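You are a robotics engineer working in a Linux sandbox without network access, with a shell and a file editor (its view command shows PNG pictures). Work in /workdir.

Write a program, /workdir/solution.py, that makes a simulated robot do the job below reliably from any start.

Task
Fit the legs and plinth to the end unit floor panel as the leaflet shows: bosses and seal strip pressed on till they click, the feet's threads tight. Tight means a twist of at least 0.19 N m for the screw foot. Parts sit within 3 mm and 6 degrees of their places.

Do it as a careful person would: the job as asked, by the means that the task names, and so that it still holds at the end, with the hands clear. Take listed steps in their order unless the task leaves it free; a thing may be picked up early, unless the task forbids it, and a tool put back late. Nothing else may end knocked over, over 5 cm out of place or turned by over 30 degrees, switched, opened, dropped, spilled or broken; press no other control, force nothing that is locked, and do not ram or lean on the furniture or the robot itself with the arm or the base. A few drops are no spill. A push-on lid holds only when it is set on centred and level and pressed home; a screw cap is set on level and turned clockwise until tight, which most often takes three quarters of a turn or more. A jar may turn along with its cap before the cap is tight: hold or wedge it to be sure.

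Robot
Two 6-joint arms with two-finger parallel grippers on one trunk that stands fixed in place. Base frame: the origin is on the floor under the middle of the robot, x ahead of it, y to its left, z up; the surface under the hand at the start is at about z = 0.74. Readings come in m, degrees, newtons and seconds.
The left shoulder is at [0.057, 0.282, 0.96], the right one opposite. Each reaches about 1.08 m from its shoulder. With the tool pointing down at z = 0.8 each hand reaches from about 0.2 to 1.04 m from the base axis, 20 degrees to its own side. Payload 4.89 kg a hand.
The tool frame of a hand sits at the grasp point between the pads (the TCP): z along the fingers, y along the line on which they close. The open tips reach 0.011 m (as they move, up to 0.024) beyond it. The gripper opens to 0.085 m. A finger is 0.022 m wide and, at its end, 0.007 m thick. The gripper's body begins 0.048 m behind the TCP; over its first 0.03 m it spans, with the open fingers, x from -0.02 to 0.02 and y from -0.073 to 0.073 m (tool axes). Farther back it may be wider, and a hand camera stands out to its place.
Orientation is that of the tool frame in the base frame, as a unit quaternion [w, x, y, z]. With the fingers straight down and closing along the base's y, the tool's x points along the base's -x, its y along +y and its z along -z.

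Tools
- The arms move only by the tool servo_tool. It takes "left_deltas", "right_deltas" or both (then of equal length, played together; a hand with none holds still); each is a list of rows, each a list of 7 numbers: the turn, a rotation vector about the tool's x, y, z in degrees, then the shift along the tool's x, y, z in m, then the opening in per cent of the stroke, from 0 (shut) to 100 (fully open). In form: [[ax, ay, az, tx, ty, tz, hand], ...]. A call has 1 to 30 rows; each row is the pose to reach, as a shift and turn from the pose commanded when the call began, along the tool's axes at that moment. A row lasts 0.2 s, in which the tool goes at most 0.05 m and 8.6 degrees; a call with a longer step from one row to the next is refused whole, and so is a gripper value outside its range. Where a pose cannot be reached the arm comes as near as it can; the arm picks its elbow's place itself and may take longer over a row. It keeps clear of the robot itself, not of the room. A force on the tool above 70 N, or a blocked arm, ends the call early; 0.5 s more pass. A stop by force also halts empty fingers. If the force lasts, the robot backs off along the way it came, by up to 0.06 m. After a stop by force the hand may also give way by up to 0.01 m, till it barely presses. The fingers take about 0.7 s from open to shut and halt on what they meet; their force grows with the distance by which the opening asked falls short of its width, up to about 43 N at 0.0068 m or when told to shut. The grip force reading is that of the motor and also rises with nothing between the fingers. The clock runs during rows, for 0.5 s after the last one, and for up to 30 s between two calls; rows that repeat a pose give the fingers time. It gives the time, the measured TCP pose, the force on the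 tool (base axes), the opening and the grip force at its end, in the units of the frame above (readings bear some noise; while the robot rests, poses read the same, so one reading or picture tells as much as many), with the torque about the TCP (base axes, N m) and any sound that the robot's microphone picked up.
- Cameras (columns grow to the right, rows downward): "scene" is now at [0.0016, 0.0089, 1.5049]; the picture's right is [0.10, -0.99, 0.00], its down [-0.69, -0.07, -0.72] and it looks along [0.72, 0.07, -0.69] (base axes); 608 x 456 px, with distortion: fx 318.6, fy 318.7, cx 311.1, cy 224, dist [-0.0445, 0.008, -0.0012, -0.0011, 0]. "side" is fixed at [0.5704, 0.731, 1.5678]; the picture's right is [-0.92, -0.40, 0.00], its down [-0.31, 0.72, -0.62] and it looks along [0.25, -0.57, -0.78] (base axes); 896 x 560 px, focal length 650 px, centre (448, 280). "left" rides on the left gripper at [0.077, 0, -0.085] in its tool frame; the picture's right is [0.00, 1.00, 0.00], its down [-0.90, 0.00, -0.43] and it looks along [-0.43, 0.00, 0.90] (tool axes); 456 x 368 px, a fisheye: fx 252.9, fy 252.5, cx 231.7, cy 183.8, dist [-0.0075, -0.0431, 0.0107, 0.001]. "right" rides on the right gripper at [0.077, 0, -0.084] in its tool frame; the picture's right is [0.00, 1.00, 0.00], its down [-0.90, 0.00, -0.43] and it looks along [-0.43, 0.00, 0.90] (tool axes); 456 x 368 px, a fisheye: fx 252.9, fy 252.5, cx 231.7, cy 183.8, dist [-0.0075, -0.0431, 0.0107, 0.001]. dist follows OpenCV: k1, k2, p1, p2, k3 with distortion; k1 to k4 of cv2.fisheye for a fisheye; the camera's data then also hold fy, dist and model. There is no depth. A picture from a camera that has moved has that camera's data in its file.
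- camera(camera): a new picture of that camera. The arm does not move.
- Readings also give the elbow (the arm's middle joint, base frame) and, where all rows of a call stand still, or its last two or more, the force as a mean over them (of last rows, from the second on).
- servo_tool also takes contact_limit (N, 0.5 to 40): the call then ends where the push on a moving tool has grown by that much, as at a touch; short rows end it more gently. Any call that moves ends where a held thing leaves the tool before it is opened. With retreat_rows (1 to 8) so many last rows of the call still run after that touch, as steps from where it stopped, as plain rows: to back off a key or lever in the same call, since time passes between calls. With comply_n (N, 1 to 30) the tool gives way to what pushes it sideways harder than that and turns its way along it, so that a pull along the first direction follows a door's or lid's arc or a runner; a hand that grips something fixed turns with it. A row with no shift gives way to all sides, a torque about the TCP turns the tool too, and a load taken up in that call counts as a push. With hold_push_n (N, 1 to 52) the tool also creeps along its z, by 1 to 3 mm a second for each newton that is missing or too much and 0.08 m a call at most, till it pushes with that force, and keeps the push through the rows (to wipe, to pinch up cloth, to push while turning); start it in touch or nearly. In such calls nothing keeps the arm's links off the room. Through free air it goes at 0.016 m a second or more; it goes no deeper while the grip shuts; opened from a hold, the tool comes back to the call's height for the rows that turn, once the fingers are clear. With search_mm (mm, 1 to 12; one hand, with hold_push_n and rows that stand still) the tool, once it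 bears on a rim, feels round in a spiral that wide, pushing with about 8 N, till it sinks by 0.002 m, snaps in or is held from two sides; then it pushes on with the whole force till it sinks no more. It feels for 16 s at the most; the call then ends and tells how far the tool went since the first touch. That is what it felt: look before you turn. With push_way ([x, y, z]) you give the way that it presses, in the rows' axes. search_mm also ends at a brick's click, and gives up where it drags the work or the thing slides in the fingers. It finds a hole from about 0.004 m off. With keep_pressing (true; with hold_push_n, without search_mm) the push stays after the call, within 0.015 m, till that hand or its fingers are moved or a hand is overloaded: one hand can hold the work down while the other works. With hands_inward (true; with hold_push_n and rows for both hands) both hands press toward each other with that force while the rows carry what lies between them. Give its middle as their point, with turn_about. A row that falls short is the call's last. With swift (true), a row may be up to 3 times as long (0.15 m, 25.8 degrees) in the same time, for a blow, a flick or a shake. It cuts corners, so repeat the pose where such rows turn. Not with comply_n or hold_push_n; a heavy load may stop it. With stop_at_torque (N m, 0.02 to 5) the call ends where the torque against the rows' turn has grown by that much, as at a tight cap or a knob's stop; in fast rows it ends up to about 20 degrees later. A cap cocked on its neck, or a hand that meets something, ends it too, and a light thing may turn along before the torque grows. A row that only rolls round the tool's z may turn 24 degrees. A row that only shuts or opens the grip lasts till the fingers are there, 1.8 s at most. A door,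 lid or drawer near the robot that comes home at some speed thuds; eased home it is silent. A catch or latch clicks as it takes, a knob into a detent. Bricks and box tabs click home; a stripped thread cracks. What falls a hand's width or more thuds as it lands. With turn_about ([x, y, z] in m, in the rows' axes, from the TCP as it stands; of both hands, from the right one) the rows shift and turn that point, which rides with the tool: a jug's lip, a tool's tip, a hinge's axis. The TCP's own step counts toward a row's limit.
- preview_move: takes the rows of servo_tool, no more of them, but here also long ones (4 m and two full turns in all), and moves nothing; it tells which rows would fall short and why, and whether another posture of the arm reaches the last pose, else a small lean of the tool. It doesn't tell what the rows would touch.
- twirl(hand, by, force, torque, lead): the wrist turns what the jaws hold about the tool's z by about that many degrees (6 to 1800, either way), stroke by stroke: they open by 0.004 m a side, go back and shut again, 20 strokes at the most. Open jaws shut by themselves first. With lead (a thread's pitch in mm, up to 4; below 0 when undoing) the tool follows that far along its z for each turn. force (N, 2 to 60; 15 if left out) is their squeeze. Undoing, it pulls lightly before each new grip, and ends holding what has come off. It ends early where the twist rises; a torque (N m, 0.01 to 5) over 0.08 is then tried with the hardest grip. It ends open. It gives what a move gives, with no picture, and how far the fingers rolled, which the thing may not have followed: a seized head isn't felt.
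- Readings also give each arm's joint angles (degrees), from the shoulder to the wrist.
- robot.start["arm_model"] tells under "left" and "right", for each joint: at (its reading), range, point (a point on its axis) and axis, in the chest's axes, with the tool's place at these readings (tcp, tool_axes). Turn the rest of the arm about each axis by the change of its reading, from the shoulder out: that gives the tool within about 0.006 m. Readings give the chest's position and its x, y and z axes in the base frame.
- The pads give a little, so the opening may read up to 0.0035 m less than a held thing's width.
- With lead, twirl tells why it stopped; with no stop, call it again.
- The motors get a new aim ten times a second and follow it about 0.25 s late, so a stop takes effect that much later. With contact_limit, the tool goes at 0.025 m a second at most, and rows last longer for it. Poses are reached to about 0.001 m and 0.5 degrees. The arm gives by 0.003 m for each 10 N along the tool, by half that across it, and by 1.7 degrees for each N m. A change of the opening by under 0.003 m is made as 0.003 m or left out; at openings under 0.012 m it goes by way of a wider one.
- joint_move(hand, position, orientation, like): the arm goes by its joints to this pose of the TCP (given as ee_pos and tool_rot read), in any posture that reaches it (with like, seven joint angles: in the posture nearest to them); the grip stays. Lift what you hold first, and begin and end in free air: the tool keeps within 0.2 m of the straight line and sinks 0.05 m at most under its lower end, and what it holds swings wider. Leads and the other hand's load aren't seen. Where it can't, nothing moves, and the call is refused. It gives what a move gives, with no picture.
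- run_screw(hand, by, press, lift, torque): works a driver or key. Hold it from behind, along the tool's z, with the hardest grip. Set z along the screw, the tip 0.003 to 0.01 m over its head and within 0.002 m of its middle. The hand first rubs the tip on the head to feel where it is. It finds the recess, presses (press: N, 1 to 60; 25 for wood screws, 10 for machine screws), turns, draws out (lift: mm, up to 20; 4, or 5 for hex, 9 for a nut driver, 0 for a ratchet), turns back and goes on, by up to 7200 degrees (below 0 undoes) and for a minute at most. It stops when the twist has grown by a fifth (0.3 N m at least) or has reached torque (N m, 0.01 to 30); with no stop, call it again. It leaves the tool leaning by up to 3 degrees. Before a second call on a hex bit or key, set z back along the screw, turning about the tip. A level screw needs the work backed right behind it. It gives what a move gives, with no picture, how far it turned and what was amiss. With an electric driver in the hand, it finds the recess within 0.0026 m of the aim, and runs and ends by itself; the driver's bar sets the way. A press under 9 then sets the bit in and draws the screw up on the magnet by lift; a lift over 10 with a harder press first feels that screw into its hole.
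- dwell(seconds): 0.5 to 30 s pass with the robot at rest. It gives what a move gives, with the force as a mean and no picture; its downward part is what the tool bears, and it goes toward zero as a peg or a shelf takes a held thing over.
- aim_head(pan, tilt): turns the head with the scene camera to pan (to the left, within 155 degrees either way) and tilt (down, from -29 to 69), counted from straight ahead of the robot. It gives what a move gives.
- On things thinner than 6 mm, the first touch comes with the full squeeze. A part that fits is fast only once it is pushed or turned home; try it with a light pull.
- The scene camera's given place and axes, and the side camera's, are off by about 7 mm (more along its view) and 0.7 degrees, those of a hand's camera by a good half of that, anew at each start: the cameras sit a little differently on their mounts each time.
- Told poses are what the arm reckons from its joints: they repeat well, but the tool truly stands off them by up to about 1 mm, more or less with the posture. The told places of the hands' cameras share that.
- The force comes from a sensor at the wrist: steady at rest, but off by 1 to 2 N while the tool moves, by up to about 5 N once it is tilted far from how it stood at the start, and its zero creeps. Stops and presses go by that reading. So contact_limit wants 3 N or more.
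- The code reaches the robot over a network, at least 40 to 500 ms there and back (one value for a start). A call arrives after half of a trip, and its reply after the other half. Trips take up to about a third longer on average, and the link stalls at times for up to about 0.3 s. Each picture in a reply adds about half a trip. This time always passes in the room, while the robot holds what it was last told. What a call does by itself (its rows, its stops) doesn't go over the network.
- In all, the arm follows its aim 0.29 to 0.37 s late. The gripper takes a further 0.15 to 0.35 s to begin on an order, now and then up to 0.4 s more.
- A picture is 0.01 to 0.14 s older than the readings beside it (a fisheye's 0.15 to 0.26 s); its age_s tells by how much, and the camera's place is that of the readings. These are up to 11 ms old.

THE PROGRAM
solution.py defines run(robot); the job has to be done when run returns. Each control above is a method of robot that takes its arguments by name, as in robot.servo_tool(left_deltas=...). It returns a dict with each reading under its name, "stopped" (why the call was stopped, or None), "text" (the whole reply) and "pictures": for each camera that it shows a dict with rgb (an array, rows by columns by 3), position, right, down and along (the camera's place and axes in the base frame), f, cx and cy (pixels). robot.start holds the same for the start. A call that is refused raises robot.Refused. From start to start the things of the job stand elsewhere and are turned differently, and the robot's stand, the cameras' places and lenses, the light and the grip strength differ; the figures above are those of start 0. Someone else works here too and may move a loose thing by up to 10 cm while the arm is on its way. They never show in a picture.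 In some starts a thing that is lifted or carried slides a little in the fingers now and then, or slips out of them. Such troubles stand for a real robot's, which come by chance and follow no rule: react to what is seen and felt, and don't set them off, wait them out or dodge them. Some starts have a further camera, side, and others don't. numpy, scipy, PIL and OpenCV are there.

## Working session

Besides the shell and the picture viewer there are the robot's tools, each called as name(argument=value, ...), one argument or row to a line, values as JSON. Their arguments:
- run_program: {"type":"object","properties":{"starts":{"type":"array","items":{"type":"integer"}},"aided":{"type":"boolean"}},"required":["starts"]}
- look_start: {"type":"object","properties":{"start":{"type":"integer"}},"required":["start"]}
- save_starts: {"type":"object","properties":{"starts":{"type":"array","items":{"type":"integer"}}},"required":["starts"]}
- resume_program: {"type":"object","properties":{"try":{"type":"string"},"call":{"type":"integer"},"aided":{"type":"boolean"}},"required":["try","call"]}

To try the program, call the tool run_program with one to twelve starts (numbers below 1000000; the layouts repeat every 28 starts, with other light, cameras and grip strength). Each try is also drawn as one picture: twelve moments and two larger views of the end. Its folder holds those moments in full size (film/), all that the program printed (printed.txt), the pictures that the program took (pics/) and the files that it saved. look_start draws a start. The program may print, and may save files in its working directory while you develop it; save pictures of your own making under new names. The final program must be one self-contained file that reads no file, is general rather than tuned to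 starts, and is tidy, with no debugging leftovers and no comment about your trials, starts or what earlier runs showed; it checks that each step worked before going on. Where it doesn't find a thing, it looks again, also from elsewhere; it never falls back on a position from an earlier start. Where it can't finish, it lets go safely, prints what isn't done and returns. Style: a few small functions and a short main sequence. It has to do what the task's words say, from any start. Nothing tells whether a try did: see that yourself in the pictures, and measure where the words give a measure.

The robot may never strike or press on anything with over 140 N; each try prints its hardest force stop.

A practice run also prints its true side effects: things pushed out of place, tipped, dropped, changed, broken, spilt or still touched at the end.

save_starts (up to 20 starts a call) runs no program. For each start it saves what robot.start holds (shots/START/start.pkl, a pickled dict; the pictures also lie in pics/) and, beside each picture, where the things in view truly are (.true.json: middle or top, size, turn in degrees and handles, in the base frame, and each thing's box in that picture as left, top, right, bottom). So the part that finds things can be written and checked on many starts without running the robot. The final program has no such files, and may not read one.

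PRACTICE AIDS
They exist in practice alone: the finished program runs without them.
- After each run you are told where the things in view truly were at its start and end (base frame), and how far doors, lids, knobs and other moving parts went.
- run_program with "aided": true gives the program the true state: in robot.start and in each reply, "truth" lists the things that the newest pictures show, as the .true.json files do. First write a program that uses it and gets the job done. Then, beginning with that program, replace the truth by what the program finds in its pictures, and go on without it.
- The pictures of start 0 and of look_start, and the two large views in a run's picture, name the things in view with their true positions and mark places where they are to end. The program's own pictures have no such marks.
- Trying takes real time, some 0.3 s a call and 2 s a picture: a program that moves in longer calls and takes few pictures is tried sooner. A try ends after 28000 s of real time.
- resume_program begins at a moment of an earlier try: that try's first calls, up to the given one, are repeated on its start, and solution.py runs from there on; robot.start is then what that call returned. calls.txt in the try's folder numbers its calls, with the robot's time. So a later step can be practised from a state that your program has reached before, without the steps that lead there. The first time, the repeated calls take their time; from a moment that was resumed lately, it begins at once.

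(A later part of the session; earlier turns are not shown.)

```bash
cd /workdir && cat src/d_w_search.py src/e_room.py src/g_cell.py
```

```text
# ---------------------------------------------------------------- finding parts

VOXEL = 0.005
SEEN, STILL_THERE, SURE = 0.45, 0.52, 0.63  # scores of a fit


def likeness(tone, colour):
    """How well colours (from View.tone) match a colour, 0 to 1."""
    red, blue, darkest, brightest = colour
    width = {ORANGE: 0.17, BLUE: 0.2}.get(colour, 0.055) + 0.03 * np.clip(-tone[..., 2], 0, 3)
    off = np.hypot(tone[..., 0] - red, tone[..., 1] - blue) / width
    beyond = np.maximum(np.maximum(darkest - tone[..., 2], tone[..., 2] - brightest), 0) / 0.15
    return np.exp(-0.5 * (np.maximum(off - 1, 0) ** 2 + beyond ** 2))


class Volume:
    """The space over a patch of the table, with the colour that each view sees through each voxel."""

    def __init__(self, views, low, high):
        self.origin = np.array([*low, TABLE + VOXEL / 2])
        axes = [np.arange(a, b, VOXEL) for a, b in zip(self.origin, [*high, TABLE + 0.155])]
        grid = np.stack(np.meshgrid(*axes, indexing="ij"), -1)
        self.size, self.points, self.views = grid.shape[:3], grid.reshape(-1, 3), views
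        self.index = [view.pixel_index(self.points) for view in views]
        self.seen = sum((i >= 0).astype(np.float32) for i in self.index)
        self.vacant = np.ones(len(self.points), bool)
        self.carved = np.prod([1 - 0.4 * through for through in self.through(GREEN)], axis=0)

    def through(self, colour):
        """For each view, how well what it sees through each voxel matches the colour."""
        return [np.append(likeness(view.tone, colour).ravel(), 0)[i].astype(np.float32) for view, i in zip(self.views, self.index)]

    def remove(self, part, margin=0.004):
        corners = apply(part.pose, part.shape.points)
        near = ((self.points > corners.min(0) - margin) & (self.points < corners.max(0) + margin)).all(1)
        self.vacant[near] &= distance(part.solids, self.points[near]) > margin

    def filled(self, colour):
        """For each voxel, how well the views agree that it has the colour."""
        share = sum(self.through(colour)) / np.maximum(self.seen, 1.5)
        return (self.vacant * self.carved * share ** 3).reshape(self.size)

    def clutter(self):
        """The points, outside the known parts, through which no view sees the table or a low rack."""
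        taken, high = self.vacant & (self.seen >= 3), self.points[:, 2] > TABLE + THICKNESS
        for colour, where in ((GREEN, True), (WOOD, high), (PANEL.colour, high)):
            taken &= ~(where & (np.max(self.through(colour), axis=0) > 0.7))
        return cKDTree(self.points[taken & (self.points[:, 2] < TABLE + 0.08)])


def resting_poses(shape, usual):
    """The poses in which a part can lie over the origin, on the table or on something as thick as the panel."""
    poses = []
    for axis, angle in shape.rests[:shape.usual if usual else None]:
        lying = turn(axis, angle) @ shift(*-shape.middle)
        lying = shift(z=TABLE - apply(lying, shape.points)[:, 2].min()) @ lying
        period = shape.period if angle % 180 == 0 else 360
        floors = [0] if usual or shape in (PANEL, BOARD) else [0, THICKNESS]
        if shape is BOSS and angle == 0:
            floors = [THICKNESS - 0.011]
        if shape is BOARD:
            floors = [0.006]
        turns = np.arange(0, period or 1, 5 if np.ptp(shape.points) > 0.2 else 15)
        poses += [shift(z=floor) @ turn(Z, way) @ lying for floor in floors for way in turns]
    return poses


def guesses(shape, volume, usual, count, taken):
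    """The likeliest poses by colour alone: the part's inside has its colour, and the space around it has not."""
    filled = volume.filled(shape.colour)
    pad = int(np.ptp(shape.points, axis=0).max() / VOXEL) + 4
    padded = np.pad(filled, ((pad, pad), (pad, pad), (0, 0)), "edge")
    poses, scores = resting_poses(shape, usual), []
    for pose in poses:
        means = []
        for points in (shape.inside, shape.around):
            cells = np.round((apply(pose, points) - volume.origin[2] * Z) / VOXEL).astype(int)
            cells = cells[(cells[:, 2] >= 0) & (cells[:, 2] < filled.shape[2])] + [pad, pad, 0]
            means.append(sum(padded[i:i + filled.shape[0], j:j + filled.shape[1], k] for i, j, k in cells) / len(cells))
        scores.append(means[0] - 0.8 * means[1])
    scores = np.array(scores)
    best = scores.max(0)
    peaks = np.argwhere(((best == ndimage.maximum_filter(best, 5)) & (best > 0.05))[2:-2, 2:-2]) + 2

    def free(peak):
        pose = shift(*(volume.origin[:2] + VOXEL * peak)) @ poses[scores[:, peak[0], peak[1]].argmax()]
        return np.mean(distance(taken, apply(pose, shape.inside)) < 0) < 0.1

    found = []
    for i, j in itertools.islice(filter(free, sorted(peaks, key=lambda peak: -best[tuple(peak)])), count):
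        nearby = scores[:, max(i - 2, 0):i + 3, max(j - 2, 0):j + 3]
        chosen = []
        for k in np.argsort(-nearby.max((1, 2))):
            alike = [c for c in chosen if abs(tilt(poses[c]) - tilt(poses[k])) < 1]
            if len(alike) < 2 and all(differ(shape, poses[k], poses[c]) for c in alike):
                chosen.append(k)
                offset = np.add(np.unravel_index(nearby[k].argmax(), nearby[k].shape), [max(i - 2, 0), max(j - 2, 0)])
                found.append(shift(*(volume.origin[:2] + VOXEL * offset)) @ poses[k])
    return found


def differ(shape, a, b):
    axes = [2] if shape.period == 0 else [0, 2]
    return abs(a[2, 3] - b[2, 3]) > 0.01 or min(a[:3, i] @ b[:3, i] for i in axes) < 0.93


def colour_support(shape, pose, views, others=()):
    """The share of the part's picture that has the part's colour."""
    points, shares = apply(pose, shape.inside), []
    for view in views:
        index = view.pixel_index(points[~hidden(others, view.pose[:3, 3], points)])
        shares.append(likeness(view.tone.reshape(-1, 3)[index[index >= 0]], shape.colour))
    shares = np.concatenate(shares)
    return shares.mean() if len(shares) > 5 else 0.0


def silhouette(shape, pose, eye, others):
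    """Points on a part's silhouette as seen from the eye, and the way out of it at each."""
    solids = placed(pose, shape.solids)
    points, along = outline(solids, eye, 2 * shape.step)
    out = unit(np.cross(points - eye, along))
    a, b = (hidden(solids, eye, 2 * (points + side * out) - eye) for side in (0.0005, -0.0005))
    keep = (a != b) & ~hidden(others, eye, points)
    return points[keep], out[keep] * np.where(a[keep], -1, 1)[:, None]


def align(shape, pose, views, others=()):
    """Slides and turns a resting part till its silhouette bounds its colour best."""
    maps = [np.append(cv2.blur(likeness(view.tone, shape.colour), (3, 3)).ravel(), np.nan) for view in views]
    size = np.ptp(shape.points)
    for step in (0.01, 0.006, 0.003, 0.0015)[0 if size > 0.2 else 2:]:
        middle = shift(*apply(pose, shape.middle))
        tries = np.array([middle @ shift(x * step, y * step) @ turn(Z, np.degrees(2 * a * step / size)) @ inv(middle)
                          for x, y, a in itertools.product((0, -2, -1, 1, 2), repeat=3)])
        score = np.zeros(len(tries))
        for view, image in zip(views, maps):
            points, out = silhouette(shape, pose, view.pose[:3, 3], others)
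            pairs = np.vstack([points - 0.7 * step * out, points + 0.7 * step * out])
            moved = pairs @ tries[:, :3, :3].transpose(0, 2, 1) + tries[:, None, :3, 3]
            seen = image[view.pixel_index(moved.reshape(-1, 3))].reshape(len(tries), 2, len(points))
            score += np.nansum(seen[:, 0] - seen[:, 1], axis=1)
        pose = tries[score.argmax()] @ pose
    return pose


def settle(shape, pose, views, others=(), enough=1.0):
    """Fits a resting part to the views; returns its pose and a score from 0 to 1.
    The score is lowered where less than enough of the part has its colour."""
    spread = [0.004, 0.004, 0.0003, 0.05, 0.05, 8]
    pose, support = fit(shape, pose, views, spread, shift(*apply(pose, shape.middle)), others=others)
    return pose, support * min(1, colour_support(shape, pose, views, others) / enough)


def resettle(shape, pose, views, others=()):
    """The best of several fits around a pose where the part is expected; shade on it then matters little."""
    starts = [(0, 0)] + [0.006 * turn(Z, way)[:2, 0] for way in range(0, 360, 60)]
    fits = [settle(shape, shift(*start) @ pose, views, others, 0.25) for start in starts]
    return max(fits, key=lambda entry: entry[1] - 5 * np.linalg.norm((entry[0] - pose)[:3, 3]))


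def best_views(views, pose, shape, count):
    points = apply(pose, shape.points[::5])
    worth = [np.mean(v.pixel_index(points) >= 0) / np.linalg.norm(v.pose[:3, 3] - points.mean(0)) for v in views]
    return [views[i] for i in np.argsort(worth)[::-1][:count] if worth[i] > 0]


def overlap(a, b):
    return any(distance(p.solids, apply(q.pose, q.shape.points)).min() < -0.004 for p, q in ((a, b), (b, a)))


def facing(shape, pose, views):
    """Of a pose and its half turn, the one whose marks are where the pictures show edges."""
    marks = Shape(shape.name, shape.solids, shape.colour, step=0.002)
    marks.drawn = shape.marks

    def evidence(T):
        contours = [(view, *view.contour(marks, T)[1:]) for view in views]
        return sum((view.edges(uv, normals, 2)[1] - 0.25).sum() for view, uv, normals in contours if len(uv))

    return max((pose, pose @ turn(Z, 180)), key=evidence)


def scrutinise(part, usual, views, others):
    """The best fit of all the ways in which a part can rest where it is."""
    poses = [part.pose] + [shift(*part.middle[:2]) @ pose for pose in resting_poses(part.shape, usual)]
    return max((settle(part.shape, align(part.shape, pose, views, others), views, others) for pose in poses), key=lambda e: e[1])


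def discover(volume, wanted, known, usual, least, furniture):
    """The wanted parts ({shape: count}) that the volume's views show, besides the known ones."""
    pool, found, others = [], [], solids_of(known)
    for part in known:
        volume.remove(part)
    for shape, count in wanted.items():
        for guess in guesses(shape, volume, usual, count + 8, others + furniture) if count else ():
            views = best_views(volume.views, guess, shape, 4)
            if views and colour_support(shape, guess, views, others) > 0.3:
                pose, score = settle(shape, align(shape, guess, views, others), views, others)
                pool.append((score, Part(shape, pose), views))
    for score, part, views in sorted(pool, key=lambda entry: -entry[0]):
        lacking = wanted[part.shape] > sum(p.shape is part.shape for p in found)
        if score > 0.7 * least and lacking and not any(overlap(part, p) for p in known + found):
            if part.shape in (PANEL, BOARD):
                part.pose = align(part.shape, facing(part.shape, part.pose, views), views, others)
            elif score < SURE:
                part.pose, score = scrutinise(part, usual, views, others)
            if score > least:
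                part.pose, score = resettle(part.shape, part.pose, views, others)
                part.score = score
                found.append(part)
    return found


# ---------------------------------------------------------------- the room

SMALL_THINGS = box(0.6, 1.5, -1, 1, 0.6, TABLE + 0.06)


class Room:
    """Solids to keep clear of, and clutter: points that may be taken up by other things.
    Height over the table counts fivefold, as it is known well."""

    def __init__(self, solids, clutter):
        self.solids, self.clutter = solids, clutter
        self.centres = np.array([s.pose[:3, 3] for s in solids])
        self.extents = np.array([np.abs(s.pose[:3, :3]) @ s.half for s in solids])

    def near(self, points, reach):
        lo, hi = points.min(0) - reach, points.max(0) + reach
        return list(itertools.compress(self.solids, ((self.centres + self.extents > lo) & (self.centres - self.extents < hi)).all(1)))

    def gap(self, points):
        return min(0.04, 5 * (points[:, 2].min() - TABLE), distance(self.near(points, 0.04), points).min())

    def link_gap(self, centres, radii):
        """The gap round an arm's links, which also stay over the small things that may stand anywhere on the table."""
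        return (distance(self.near(centres, 0.11) + [SMALL_THINGS], centres) - radii).min()

    def crowding(self, points):
        """A cost for the points that lie in clutter."""
        return np.sqrt(np.isfinite(self.clutter.query(points, distance_upper_bound=VOXEL)[0]).sum())


# ---------------------------------------------------------------- the workplace

UNKNOWN_FURNITURE = [box(0.52, 1.5, -1, 1, 0.6, 0.895), box(1.1, 1.5, -1, 1, 0.6, 1.02)]
# For the left hand: its camera's place, the spot that it looks at, and its heading; y counts from the panel.
OUTLOOKS = [((0.58, 0.29, 1.1), (0.72, 0.27), 0), ((0.8, 0.27, 1.08), (0.88, 0.2), -30),
            ((0.94, 0.17, 1.06), (0.93, 0.16), -130), ((0.72, 0.2, 1.02), (0.78, 0.03), -75),
            ((0.68, -0.03, 1.02), (0.8, 0.1), 45)]


def furniture(board):
    """What stands fixed around the board's stand: a higher bench on the left, and the leaflets behind."""
    at = shift(*board[:2, 3], TABLE)
    leaflets = placed(shift(0.053) @ turn(Y, 30), [box(0, 0.05, 0.05, 0.49, 0, 0.31)]) + placed(
        shift(0.04) @ turn(Y, 20), [box(0, 0.1, -0.8, 0.05, 0, 0.2)]) + [box(0.085, 0.4, -0.8, 0.05, 0, 0.28)]
    bench = [box(-0.46, 0.5, 0.52, 1.2, -0.1, 0.14), box(-0.14, 0.5, 0.59, 1.2, 0.14, 0.19), box(0.17, 0.5, 0.52, 1.2, 0.14, 0.35)]
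    return placed(at, leaflets + bench)


class Cell:
    """The arms, and what is known of the things on the table."""

    def __init__(self, robot):
        self.readings = dict(robot.start)
        self.arms = [Arm(robot, name, self.readings) for name in ("left", "right")]
        self.parts, self.clutter, self.hold = [], cKDTree(np.zeros((1, 3))), None
        self.furniture = UNKNOWN_FURNITURE

    def all(self, shape):
        return [part for part in self.parts if part.shape is shape]

    @property
    def panel(self):
        return self.all(PANEL)[0]

    @property
    def board(self):
        return self.all(BOARD)[0]

    def others(self, *ignored):
        return solids_of(part for part in self.parts if part not in ignored)

    def room(self, *ignored):
        return Room(self.furniture + self.others(*ignored), self.clutter)

    def other(self, arm):
        return self.arms[self.arms[0] is arm]

    def travel(self, arm, goal, opening=None):
        """Moves a hand, with what it holds, clear of all else."""
        other, hold = self.other(arm), self.hold if self.hold and self.hold.arm is arm else None
        solids = self.furniture + self.others(hold and hold.part) + other.solids(other.pose, other.opening)
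        arm.travel(goal, Room(solids, self.clutter), opening, hold and apply(hold.offset, hold.part.shape.points))

    def rest(self, arm):
        goal = shift(0.45, arm.side * 0.42, 1.05) @ DOWN
        if np.linalg.norm(arm.pose[:3, 3] - goal[:3, 3]) > 0.02:
            self.travel(arm, goal)

    def look_from(self, arm, eye, target, way):
        """A picture from about there, in a list; the list is empty if the hand cannot get there."""
        goal = aimed(np.array(eye), (*target, TABLE + 0.02), way)
        for _ in range(30):
            if arm.slack(goal) < 0.003:
                goal = shift(*0.01 * unit(arm.shoulder - goal[:3, 3])[:2]) @ goal
        self.rest(self.other(arm))
        try:
            self.travel(arm, goal, STROKE)
        except Trouble:
            return []
        return [arm.look()]

    def move_panel(self, pose):
        change = pose @ inv(self.panel.pose)
        for part in self.parts:
            if part.fitted or part is self.panel:
                part.pose = change @ part.pose


def find_panel(cell, views):
    """Finds the panel, or follows it if it has been moved."""
    if cell.parts:
        pose, score = settle(PANEL, cell.panel.pose, views, cell.others(cell.panel))
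        log("panel still there? %.2f" % score, mm(inv(cell.panel.pose) @ pose))
        if score > SEEN:
            return cell.move_panel(pose)
    found = discover(Volume(views, (0.6, -0.35), (1.0, 0.45)), {PANEL: 1}, [], True, 0.25, [])
    if not found:
        raise Trouble("the floor panel was not found")
    if any(part.fitted for part in cell.parts):
        ways = (found[0].pose, found[0].pose @ turn(Z, 180))
        cell.move_panel(max(ways, key=lambda pose: pose[:3, 0] @ cell.panel.pose[:3, 0]))
    else:
        cell.parts[:1] = found


def find_parts(cell, views):
    """Keeps the loose parts that are still where they were, and searches for the others."""
    for part in cell.parts[1:]:
        if not part.fitted:
            part.pose, score = resettle(part.shape, part.pose, best_views(views, part.pose, part.shape, 4), cell.others(part))
            log("  still there?", part.shape.name, "%.2f" % score)
            if score < STILL_THERE:
                cell.parts.remove(part)
    y = cell.panel.pose[1, 3]
    volume = Volume(views, (0.58, y - 0.5), (1.05, y + 0.44))
    for usual in (True, False):
        for group in ([BOARD], [TUBE, FOOT, BOSS, RING], [STRIP, GRILLE]):
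            wanted = {shape: KIT[shape] - len(cell.all(shape)) for shape in group}
            found = discover(volume, wanted, cell.parts, usual, SEEN if usual else SURE, [] if cell.furniture is UNKNOWN_FURNITURE else cell.furniture)
            log("  found", usual, [(p.shape.name, round(p.score, 2), p.pose[:3, 3].round(3).tolist(), round(tilt(p.pose))) for p in found])
            cell.parts += found
            if cell.all(BOARD) and cell.furniture is UNKNOWN_FURNITURE:
                cell.furniture = furniture(cell.board.pose)
    cell.clutter = volume.clutter()


def survey(cell, aside=0.0):
    """Looks the table over with both hands, from places shifted by aside, and finds the parts."""
    views = {arm: cell.look_from(arm, (0.64 + aside, 0.15 * arm.side, 1.14), (0.78, 0.15 * arm.side), 0)
             for arm in cell.arms[::-1]}
    find_panel(cell, sum(views.values(), []))
    y = cell.panel.pose[1, 3]
    for arm in cell.arms:
        for (ex, ey, ez), (x, across), way in OUTLOOKS:
            eye = ex + aside, y + (ey + aside) * arm.side, ez
            views[arm] += cell.look_from(arm, eye, (x, y + across * arm.side), way * arm.side)
        if not any(part.fitted for part in cell.parts):
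            arm.mount, cell.panel.pose, _ = calibrate(views[arm], cell.panel.pose)
            for view in views[arm]:
                view.mount = arm.mount
    views = sum(views.values(), [])
    cell.move_panel(settle(PANEL, cell.panel.pose, views, cell.others(cell.panel))[0])
    find_parts(cell, views)
```

```bash
cd /workdir && cat src/f_arm.py src/h_plan.py
```

```text
# ---------------------------------------------------------------- the arms

UPPER_ARM, FOREARM, INSET, WRIST, TOOL = 0.425, 0.392, 0.134, 0.1, 0.242
LINK_RADII = np.repeat([0.07, 0.052], [12, 14])
LONGEST = UPPER_ARM + FOREARM - 0.006
CRUISE = TABLE + 0.17
BACK_OFF = 0.055
HAND_POINTS = {}


class Trouble(Exception):
    """A step did not work."""


def hand_points(opening):
    key = round(opening / 0.002)
    if key not in HAND_POINTS:
        solids = hand_solids(key * 0.002) + CAMERA_SOLIDS
        points = lattice(solids, 0.011)
        HAND_POINTS[key] = points[distance(solids, points) > -0.002]
    return HAND_POINTS[key]


def eased(count):
    """Shares of the way that start and end gently."""
    t = np.arange(1, count + 1) / count
    return 0.5 * t + 0.5 * t * t * (3 - 2 * t)


class Arm:
    """One arm with its hand and camera. A posture is: the heading of the arm's plane, the reach and height of the
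    wrist in that plane, and the wrist's pitch, swing and roll."""

    def __init__(self, robot, name, readings):
        self.robot, self.name, self.readings = robot, name, readings
        self.side = 1 if name == "left" else -1
        self.shoulder = np.array(readings["chest position"]) + robot.start["arm_model"][name]["point"][0]
        self.mount = np.eye(4)
        self.asked, self.clicked = STROKE, False
        self.release = None  # while the fingers are round something: the opening that frees them

    @property
    def pose(self):
        T = shift(*self.readings[self.name + "_ee_pos"])
        T[:3, :3] = Rotation.from_quat(np.roll(self.readings[self.name + "_tool_rot"], -1)).as_matrix()
        return T

    @property
    def opening(self):
        return min(self.readings[self.name + "_gripper_width"], STROKE)

    @property
    def force(self):
        return np.array(self.readings[self.name + "_contact_force"])

    def twist(self, point):
        """The torque on the tool about the upright axis through a point."""
        return self.readings[self.name + "_torque"][2] + np.cross(self.pose[:3, 3] - point, self.force)[2]

    def posture(self, T):
        z = T[:3, 2]
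        w = T[:3, 3] - TOOL * z - self.shoulder
        way = np.arctan2(w[1], w[0]) + self.side * np.arcsin(min(1, INSET / np.hypot(w[0], w[1])))
        ahead, across = np.array([np.cos(way), np.sin(way), 0]), np.array([-np.sin(way), np.cos(way), 0])
        a = unit(np.cross(z, across))
        p = w - WRIST * a
        pitch, roll = np.arctan2(a[2], a @ ahead), np.arctan2(-np.cross(z, a) @ T[:3, 0], -a @ T[:3, 0])
        return np.array([np.degrees(way), p @ ahead, p[2], *np.degrees([pitch, np.arcsin(z @ across), roll])])

    def pose_at(self, q):
        wrist = shift(*self.shoulder) @ turn(Z, q[0]) @ shift(q[1], -self.side * INSET, q[2]) @ turn(Y, -q[3])
        return wrist @ shift(WRIST) @ turn(X, q[4]) @ DOWN @ turn(Z, q[5]) @ shift(z=TOOL)

    def slack(self, T):
        """How far the pose lies within the arm's reach, in m; below zero it is out of reach."""
        q = self.posture(T)
        return min(LONGEST - np.hypot(q[1], q[2]), q[1] - 0.2, (173 - abs(q[5])) / 500, (65 - abs(q[4])) / 500)

    def link_points(self, T):
        """Points on the axes of the forearm and of the wrist's housings."""
        q = self.posture(T)
        plane = shift(*self.shoulder) @ turn(Z, q[0])
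        span = min(np.hypot(q[1], q[2]), LONGEST)
        rise = np.arctan2(q[2], q[1]) + np.arccos((UPPER_ARM ** 2 + span ** 2 - FOREARM ** 2) / (2 * UPPER_ARM * span))
        elbow, end, cap, p = apply(plane, [[UPPER_ARM * np.cos(rise), 0, UPPER_ARM * np.sin(rise)], [q[1], 0, q[2]],
                                           [q[1], self.side * 0.02, q[2]], [q[1], -self.side * INSET, q[2]]])
        w = T[:3, 3] - TOOL * T[:3, 2]
        links = [(elbow, end, 12), (cap, p, 6), (p - 0.3 * (w - p), w, 5), (w - 0.03 * T[:3, 2], w + 0.05 * T[:3, 2], 3)]
        return np.vstack([np.linspace(*link) for link in links])

    def solids(self, T, opening):
        links = [rod(r, z - r, z + r, x, y) for r, (x, y, z) in zip(LINK_RADII, self.link_points(T))]
        return links + placed(T, hand_solids(opening) + CAMERA_SOLIDS)

    def clearance(self, T, opening, room, load=None):
        """The least gap between the room and the arm, its hand and the points of its load (tool frame)."""
        points = hand_points(opening) if load is None else np.vstack([hand_points(opening), load])
        return min(room.gap(apply(T, points)), room.link_gap(self.link_points(T), LINK_RADII))

    def call(self, control, **arguments):
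        try:
            reply = getattr(self.robot, control)(**arguments)
        except self.robot.Refused as refusal:
            raise Trouble("the robot refused: %s" % refusal)
        self.readings.update(reply)
        heard = " ".join(line for line in reply["text"].splitlines() if line.startswith("heard"))
        self.clicked |= "snap" in heard or "click" in heard
        return reply

    def play(self, poses, opening=None, **options):
        """Runs through poses, a row each, with the fingers at an opening (m)."""
        self.asked = self.asked if opening is None else float(np.clip(opening, 0, STROKE))
        while True:
            first = as_vector(inv(self.pose) @ poses[0])
            if np.linalg.norm(first[:3]) > 0.049 or np.linalg.norm(first[3:]) > 8.5:
                poses = self.straight(poses[0], 0.04) + poses[1:]
            rows = []
            for T in poses[:30]:
                v = as_vector(inv(self.pose) @ T)
                if np.linalg.norm(v[3:]) > 170:
                    break
                rows.append([*map(float, v[3:]), *map(float, v[:3]), 100 * self.asked / STROKE])
            reply = self.call("servo_tool", **{self.name + "_deltas": rows}, **options)
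            poses = poses[len(rows):]
            if not poses or reply["stopped"]:
                return reply

    def straight(self, goal, step=0.02):
        start = self.pose
        v = as_vector(inv(start) @ goal)
        count = int(1.3 * max(np.linalg.norm(v[:3]) / step, np.linalg.norm(v[3:]) / 6)) + 1
        return [start @ nudge(v * t) for t in eased(count)]

    def line(self, goal, opening=None, step=0.02, **options):
        return self.play(self.straight(goal, step), opening, **options)

    def fingers(self, opening):
        return self.play([self.pose], opening)

    def press(self, force, poses, **options):
        """Runs through poses while pushing straight down."""
        return self.play(poses, hold_push_n=force, push_way=list(map(float, -self.pose[2, :3])), **options)

    def close_in(self, goal, opening):
        """The last of the way to a grip."""
        self.release = opening
        self.line(goal @ shift(z=-0.8 * BACK_OFF), opening)
        leant = "leant" in self.line(goal, contact_limit=8)["text"]
        if leant or np.linalg.norm(self.pose[:3, 3] - goal[:3, 3]) > 0.005:
            raise Trouble("the %s arm met something on its way in" % self.name)

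    def withdraw(self):
        if self.release is not None:
            self.fingers(self.release)
            self.line(self.pose @ shift(z=-BACK_OFF))
            self.release = None

    def sweep(self, postures):
        """Poses along a chain of postures, spaced as rows."""
        chain = np.vstack([np.linspace(a, b, 12, endpoint=False) for a, b in zip(postures, postures[1:])] + [postures[-1]])
        poses = [self.pose_at(q) for q in chain]
        steps = np.array([as_vector(inv(a) @ b) for a, b in zip(poses, poses[1:])])
        time = np.r_[0, np.cumsum(np.maximum(np.linalg.norm(steps[:, :3], axis=1) / 0.047,
                                             np.linalg.norm(steps[:, 3:], axis=1) / 8.1) + 1e-6)]
        marks = time[-1] * eased(int(1.27 * time[-1]) + 1)
        return [self.pose_at([np.interp(t, time, column) for column in chain.T]) for t in marks]

    def route(self, goal, opening, room, load=None):
        """Rows that lead to the goal clear of the room: directly, or by way of drawn-back and raised postures."""
        ends = self.pose, goal
        gaps = [self.clearance(T, opening, room, load) for T in ends]

        def away_from(T, out, height, back):
            q = self.posture(T @ shift(z=-out))
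            height = max(q[2], min(q[2] + height, 0.45))
            reach = min(q[1] - back, np.sqrt(max(LONGEST, np.hypot(*q[1:3])) ** 2 - height ** 2))
            return [self.posture(T), q, np.r_[q[0], reach, height, q[3:]]]

        def clear(T, care):
            away = [T[:3, 3] - end[:3, 3] for end in ends]
            wanted = min([0.02] + [0.7 * gap - 0.001 + 0.15 * np.linalg.norm(d) for gap, d in zip(gaps, away)])
            high = T[2, 3] > CRUISE or any(d[2] > np.hypot(d[0], d[1]) - 0.035 for d in away)
            return high and self.clearance(T, opening, room, load) > wanted - (1 - care) * abs(wanted)

        heights = 0, 0.05, 0.1, 0.17, 0.25
        lifts = sorted(itertools.product(heights, heights, (0, 0.06, 0.15)), key=lambda c: c[0] + c[1] + 4 * c[2])
        for care, outs, (first, last, back) in itertools.product((1, 0.5), ((0, 0), (0.035, 0), (0, 0.035)), lifts):
            poses = self.sweep(away_from(ends[0], outs[0], first, back) + away_from(goal, outs[1], last, back)[::-1])
            halfway = (a @ nudge(as_vector(inv(a) @ b) / 2) for a, b in zip([self.pose] + poses, poses))
            if all(clear(T, care) for T in itertools.chain(poses, halfway)):
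                return poses
        raise Trouble("no clear way for the %s arm" % self.name)

    def travel(self, goal, room, opening=None, load=None):
        if opening is not None and opening < self.opening - 0.005:
            self.fingers(opening)
        for _ in range(2):
            stopped = self.play(self.route(goal, opening or self.opening, room, load), opening)["stopped"]
            if load is not None or "left the tool" not in (stopped or ""):
                break
        if np.linalg.norm(self.pose[:3, 3] - goal[:3, 3]) > 0.01:
            raise Trouble("the %s arm was stopped: %s" % (self.name, stopped))

    def look(self):
        self.call("dwell", seconds=0.5)
        picture = self.robot.camera(camera=self.name)["pictures"][self.name]
        return View(picture, self.mount, placed(self.pose, hand_solids(self.opening)))


def aimed(eye, target, way=None):
    """The tool pose that puts the hand's camera at the eye, with the target in the free part of its picture."""
    along = unit(np.asarray(target, float) - eye)
    way = heading(along) if way is None else way
    right = unit(np.cross(turn(Z, way)[:3, 0] + 0.5 * Z, along))
    camera = shift(*eye)
    camera[:3, :3] = np.column_stack([right, np.cross(along, right), along])
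    return camera @ turn(X, -8) @ inv(CAMERA)


# ---------------------------------------------------------------- choosing grips

# pose: the tool in the part's frame; width: of the part there; spare: how much wider the fingers come in
Grip = namedtuple("Grip", "pose width spare cost")
Move = namedtuple("Move", "cost arm part grip start goal")

ORDER = [BOSS, TUBE, RING, BOARD, GRILLE, STRIP, FOOT]
# How far a part is lifted off its place, and how far it goes down into its seat.
LIFT = {BOSS: 0.03, TUBE: 0.04, FOOT: 0.035, RING: 0.03, BOARD: 0.035, GRILLE: 0.03, STRIP: 0.03}
ENTRY = {BOSS: 0.011, TUBE: 0.028, FOOT: 0.021, RING: 0.101, BOARD: 0.017, GRILLE: 0.05, STRIP: 0.009}
LEANS = (0, -10, 10, -20, 20, -30, 30, -40, 40, -50, 50, 60)


def seats(shape):
    """Where the parts of a kind belong, in the panel's frame; for a foot, where its thread begins to bite."""
    heights = {BOSS: 0, TUBE: 0.005, RING: 0.032, FOOT: 0.114}
    if shape in heights:
        return [shift(x, y, heights[shape]) for x, y in LEGS[:KIT[shape]]]
    return [shift(0.0902, 0, {BOARD: 0, GRILLE: 0.09, STRIP: 0.132}[shape])]


def pinches(width, low, top, leans=LEANS, spare=0.018, at=np.eye(4), cost=0.0):
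    """Grips across y that reach down to the height low; what the pads cover below top is centred on the z axis."""
    tip = tip_reach(width)
    for lean in leans:
        tool = DOWN @ turn(Y, lean)
        pad = apply(tool, lattice([box(-0.011, 0.011, 0, 0, tip - 0.037, tip)], 0.002))
        rise = low - pad[:, 2].min()
        pose = at @ shift(-pad[pad[:, 2] + rise < top, 0].mean(), 0, rise) @ tool
        yield Grip(pose, width, spare, cost + (lean / 30) ** 2 + 0.3 * (lean > 0))


def grips(shape):
    if shape is BOSS:
        return [*pinches(0.0414, 0.008, 0.0315, LEANS[:-1])]
    if shape is TUBE:
        lying = [Grip(shift(z=0.105) @ DOWN @ turn(Y, lean) @ shift(z=-0.0135), 0.0326, 0.018, 3) for lean in (-45, -55, 45, 55)]
        return [*pinches(0.0326, 0.1, 0.13), *lying]
    if shape is FOOT:
        return [*pinches(0.0554, 0.028, 0.0415)]
    if shape is RING:
        # Well leant, so that the tube passes the palm; with the camera on top, which then looks down the tube.
        ends = [grip for way in (90, -90)
                for grip in pinches(0.0655, 0.0015, 0.011, (40, 45, 50), 0.014, shift(0.012) @ turn(Z, way))]
        return ends + [grip for way in (0, 30, -30) for half in (0, 180)
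                       for grip in pinches(0.041, 0.0015, 0.0125, (0, -20, 20, 45), 0.014, turn(Z, way + half), 0.5)]
    if shape is GRILLE:
        return [grip for y in (0, 0.025, -0.025)
                for grip in pinches(0.022, 0.02, 0.04, LEANS[:-1], 0.022, shift(y=y) @ turn(Z, 90), abs(y) * 40)]
    if shape is STRIP:
        return [grip for y in (0, 0.03, -0.03, 0.06, -0.06)
                for grip in pinches(0.021, 0.0015, 0.0135, LEANS[:-3], at=shift(y=y) @ turn(Z, 90), cost=abs(y) * 15)]
    # The board is held from inside its notch by opening the fingers, or by its faces under the notch.
    inside = [Grip(shift(-0.006, 0, 0.14) @ turn(Z, half) @ DOWN @ turn(Y, sign * lean) @ shift(z=0.018), 0.062, -0.008,
                   lean / 30 + half / 100) for half, sign in ((0, -1), (180, 1)) for lean in range(20, 50, 5)]
    return inside + [grip for way in (90, -90) for grip in pinches(0.016, 0.065, 0.09, (0, 10), at=turn(Z, way))]


def alike(shape, pose):
    """The poses that look and fit the same."""
    return [pose @ turn(Z, way) for way in range(0, 360, shape.period or 15)]


def lift(part):
    """How far a part is raised to be clear of what it rests on or in."""
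    seated = part.pose[2, 3] > TABLE + 0.04
    return max(LIFT[part.shape], seated * (ENTRY[part.shape] + 0.014))


def takes(part, grip):
    """(cost, pose): how a part may be taken. The light grille tips over a little to suit the fingers."""
    def missed(tool):
        return sum(abs(T[:3, 1] @ tool[:3, 1]) > 0.9 and np.linalg.norm((T - tool)[:3, 3]) < 0.015 for T in part.misses)

    about = shift(z=0.03)
    tips = (0, 10, -10, 20, -20, 30, -30) if part.shape is GRILLE else (0,)
    return [(abs(tip) / 6 + 4 * missed(pose @ grip.pose), pose @ about @ turn(Y, tip) @ inv(about))
            for pose in alike(part.shape, part.pose) for tip in tips]


def stance(arm, grip, poses, top, room, limit):
    """The cheapest (cost, pose) at which the arm can take or leave a part, and raise it to the height top."""
    ranked = []
    for cost, pose in poses:
        tool = pose @ grip.pose
        stops = [tool, shift(z=top - pose[2, 3]) @ tool, tool @ shift(z=-BACK_OFF)]
        slack = min(arm.slack(T) for T in stops)
        if slack > 0.002:
            q = arm.posture(tool)
            ranked.append((cost + 0.5 * (q[5] / 180) ** 2 + (q[4] / 90) ** 2 + 30 * max(0, 0.02 - slack), pose, stops))
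    best, opening = (limit, None), min(grip.width + grip.spare, STROKE)
    for cost, pose, stops in sorted(ranked, key=lambda entry: entry[0]):
        gap = 1.0
        for T in stops:
            if gap > 0.002 and cost + 200 * max(0, 0.012 - gap) < best[0]:
                gap = min(gap, arm.clearance(T, opening, room))
        cost += 200 * max(0, 0.012 - gap)
        if gap > 0.002 and cost < best[0]:
            cost += room.crowding(apply(stops[0], hand_points(opening)))
            best = (cost, pose) if cost < best[0] else best
    return best


def best_move(arms, part, goals, entry, room, limit=20.0):
    """The cheapest way to bring the part to one of the goals (cost, pose) with a single grip, or None."""
    best, top = None, min(pose[2, 3] for _, pose in goals) + entry + 0.012
    for grip, arm in itertools.product(sorted(grips(part.shape), key=lambda g: g.cost), arms):
        first, start = stance(arm, grip, takes(part, grip), part.pose[2, 3] + lift(part), room, limit - grip.cost)
        if start is not None:
            last, goal = stance(arm, grip, goals, top, room, limit - grip.cost - first)
            if goal is not None:
                limit = grip.cost + first + last
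                best = Move(limit, arm, part, grip, start, goal)
    return best


def fitting_move(cell, part, seat, start=None, limit=20.0):
    """The best move to the seat, from where the part is or from start, once the earlier steps are done."""
    earlier = ORDER[:ORDER.index(part.shape)]
    done = [Part(shape, cell.panel.pose @ place) for shape in earlier for place in seats(shape)]
    rest = [other for other in cell.parts if other is not part and other.shape not in earlier]
    room = Room(cell.furniture + solids_of(done + rest), cell.clutter)
    there = part if start is None else Part(part.shape, start)
    goals = [(0, pose) for pose in alike(part.shape, cell.panel.pose @ seat)]
    return best_move(cell.arms, there, goals, ENTRY[part.shape], room, limit)


def stopovers(cell, part):
    """Poses in which a part can wait for a better grip: on the panel, or turned where it lies."""
    shape, panel = part.shape, cell.panel.pose
    if shape is BOARD:
        return [panel @ seats(BOARD)[0] @ turn(Z, 180)]
    ways = {GRILLE: (0, 25, -25), RING: (90, -90, 60, -60, 120, -120)}.get(shape, (0,))
    spots = [panel @ shift(x, 0, -shape.points[:, 2].min()) @ turn(Z, way) for x in (-0.014, -0.065, 0.014, 0.06) for way in ways]
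    if shape in (RING, GRILLE):
        here = shift(*part.middle[:2], TABLE)
        spots += [here @ turn(Z, way) @ shift(*-shape.middle[:2]) for way in range(0, shape.period, 30)]
    room = cell.room(part)
    return [spot for spot in spots if distance(room.solids, apply(shift(z=0.005) @ spot, shape.points)).min() > 0.004]


def stopover_move(cell, part, seat, limit):
    """The first of two moves by way of a stopover, with the cost of both; None if that is over the limit."""
    best, room = None, cell.room(part)
    for spot in stopovers(cell, part):
        crowding = room.crowding(apply(spot, part.shape.points)) if spot[2, 3] < TABLE + 0.01 else 0
        second = fitting_move(cell, part, seat, spot, limit - crowding)
        goals = [(crowding, pose) for pose in alike(part.shape, spot)]
        first = second and best_move(cell.arms, part, goals, 0.02, room, limit - second.cost)
        if first:
            limit = first.cost + second.cost
            best = first._replace(cost=limit)
    return best
```

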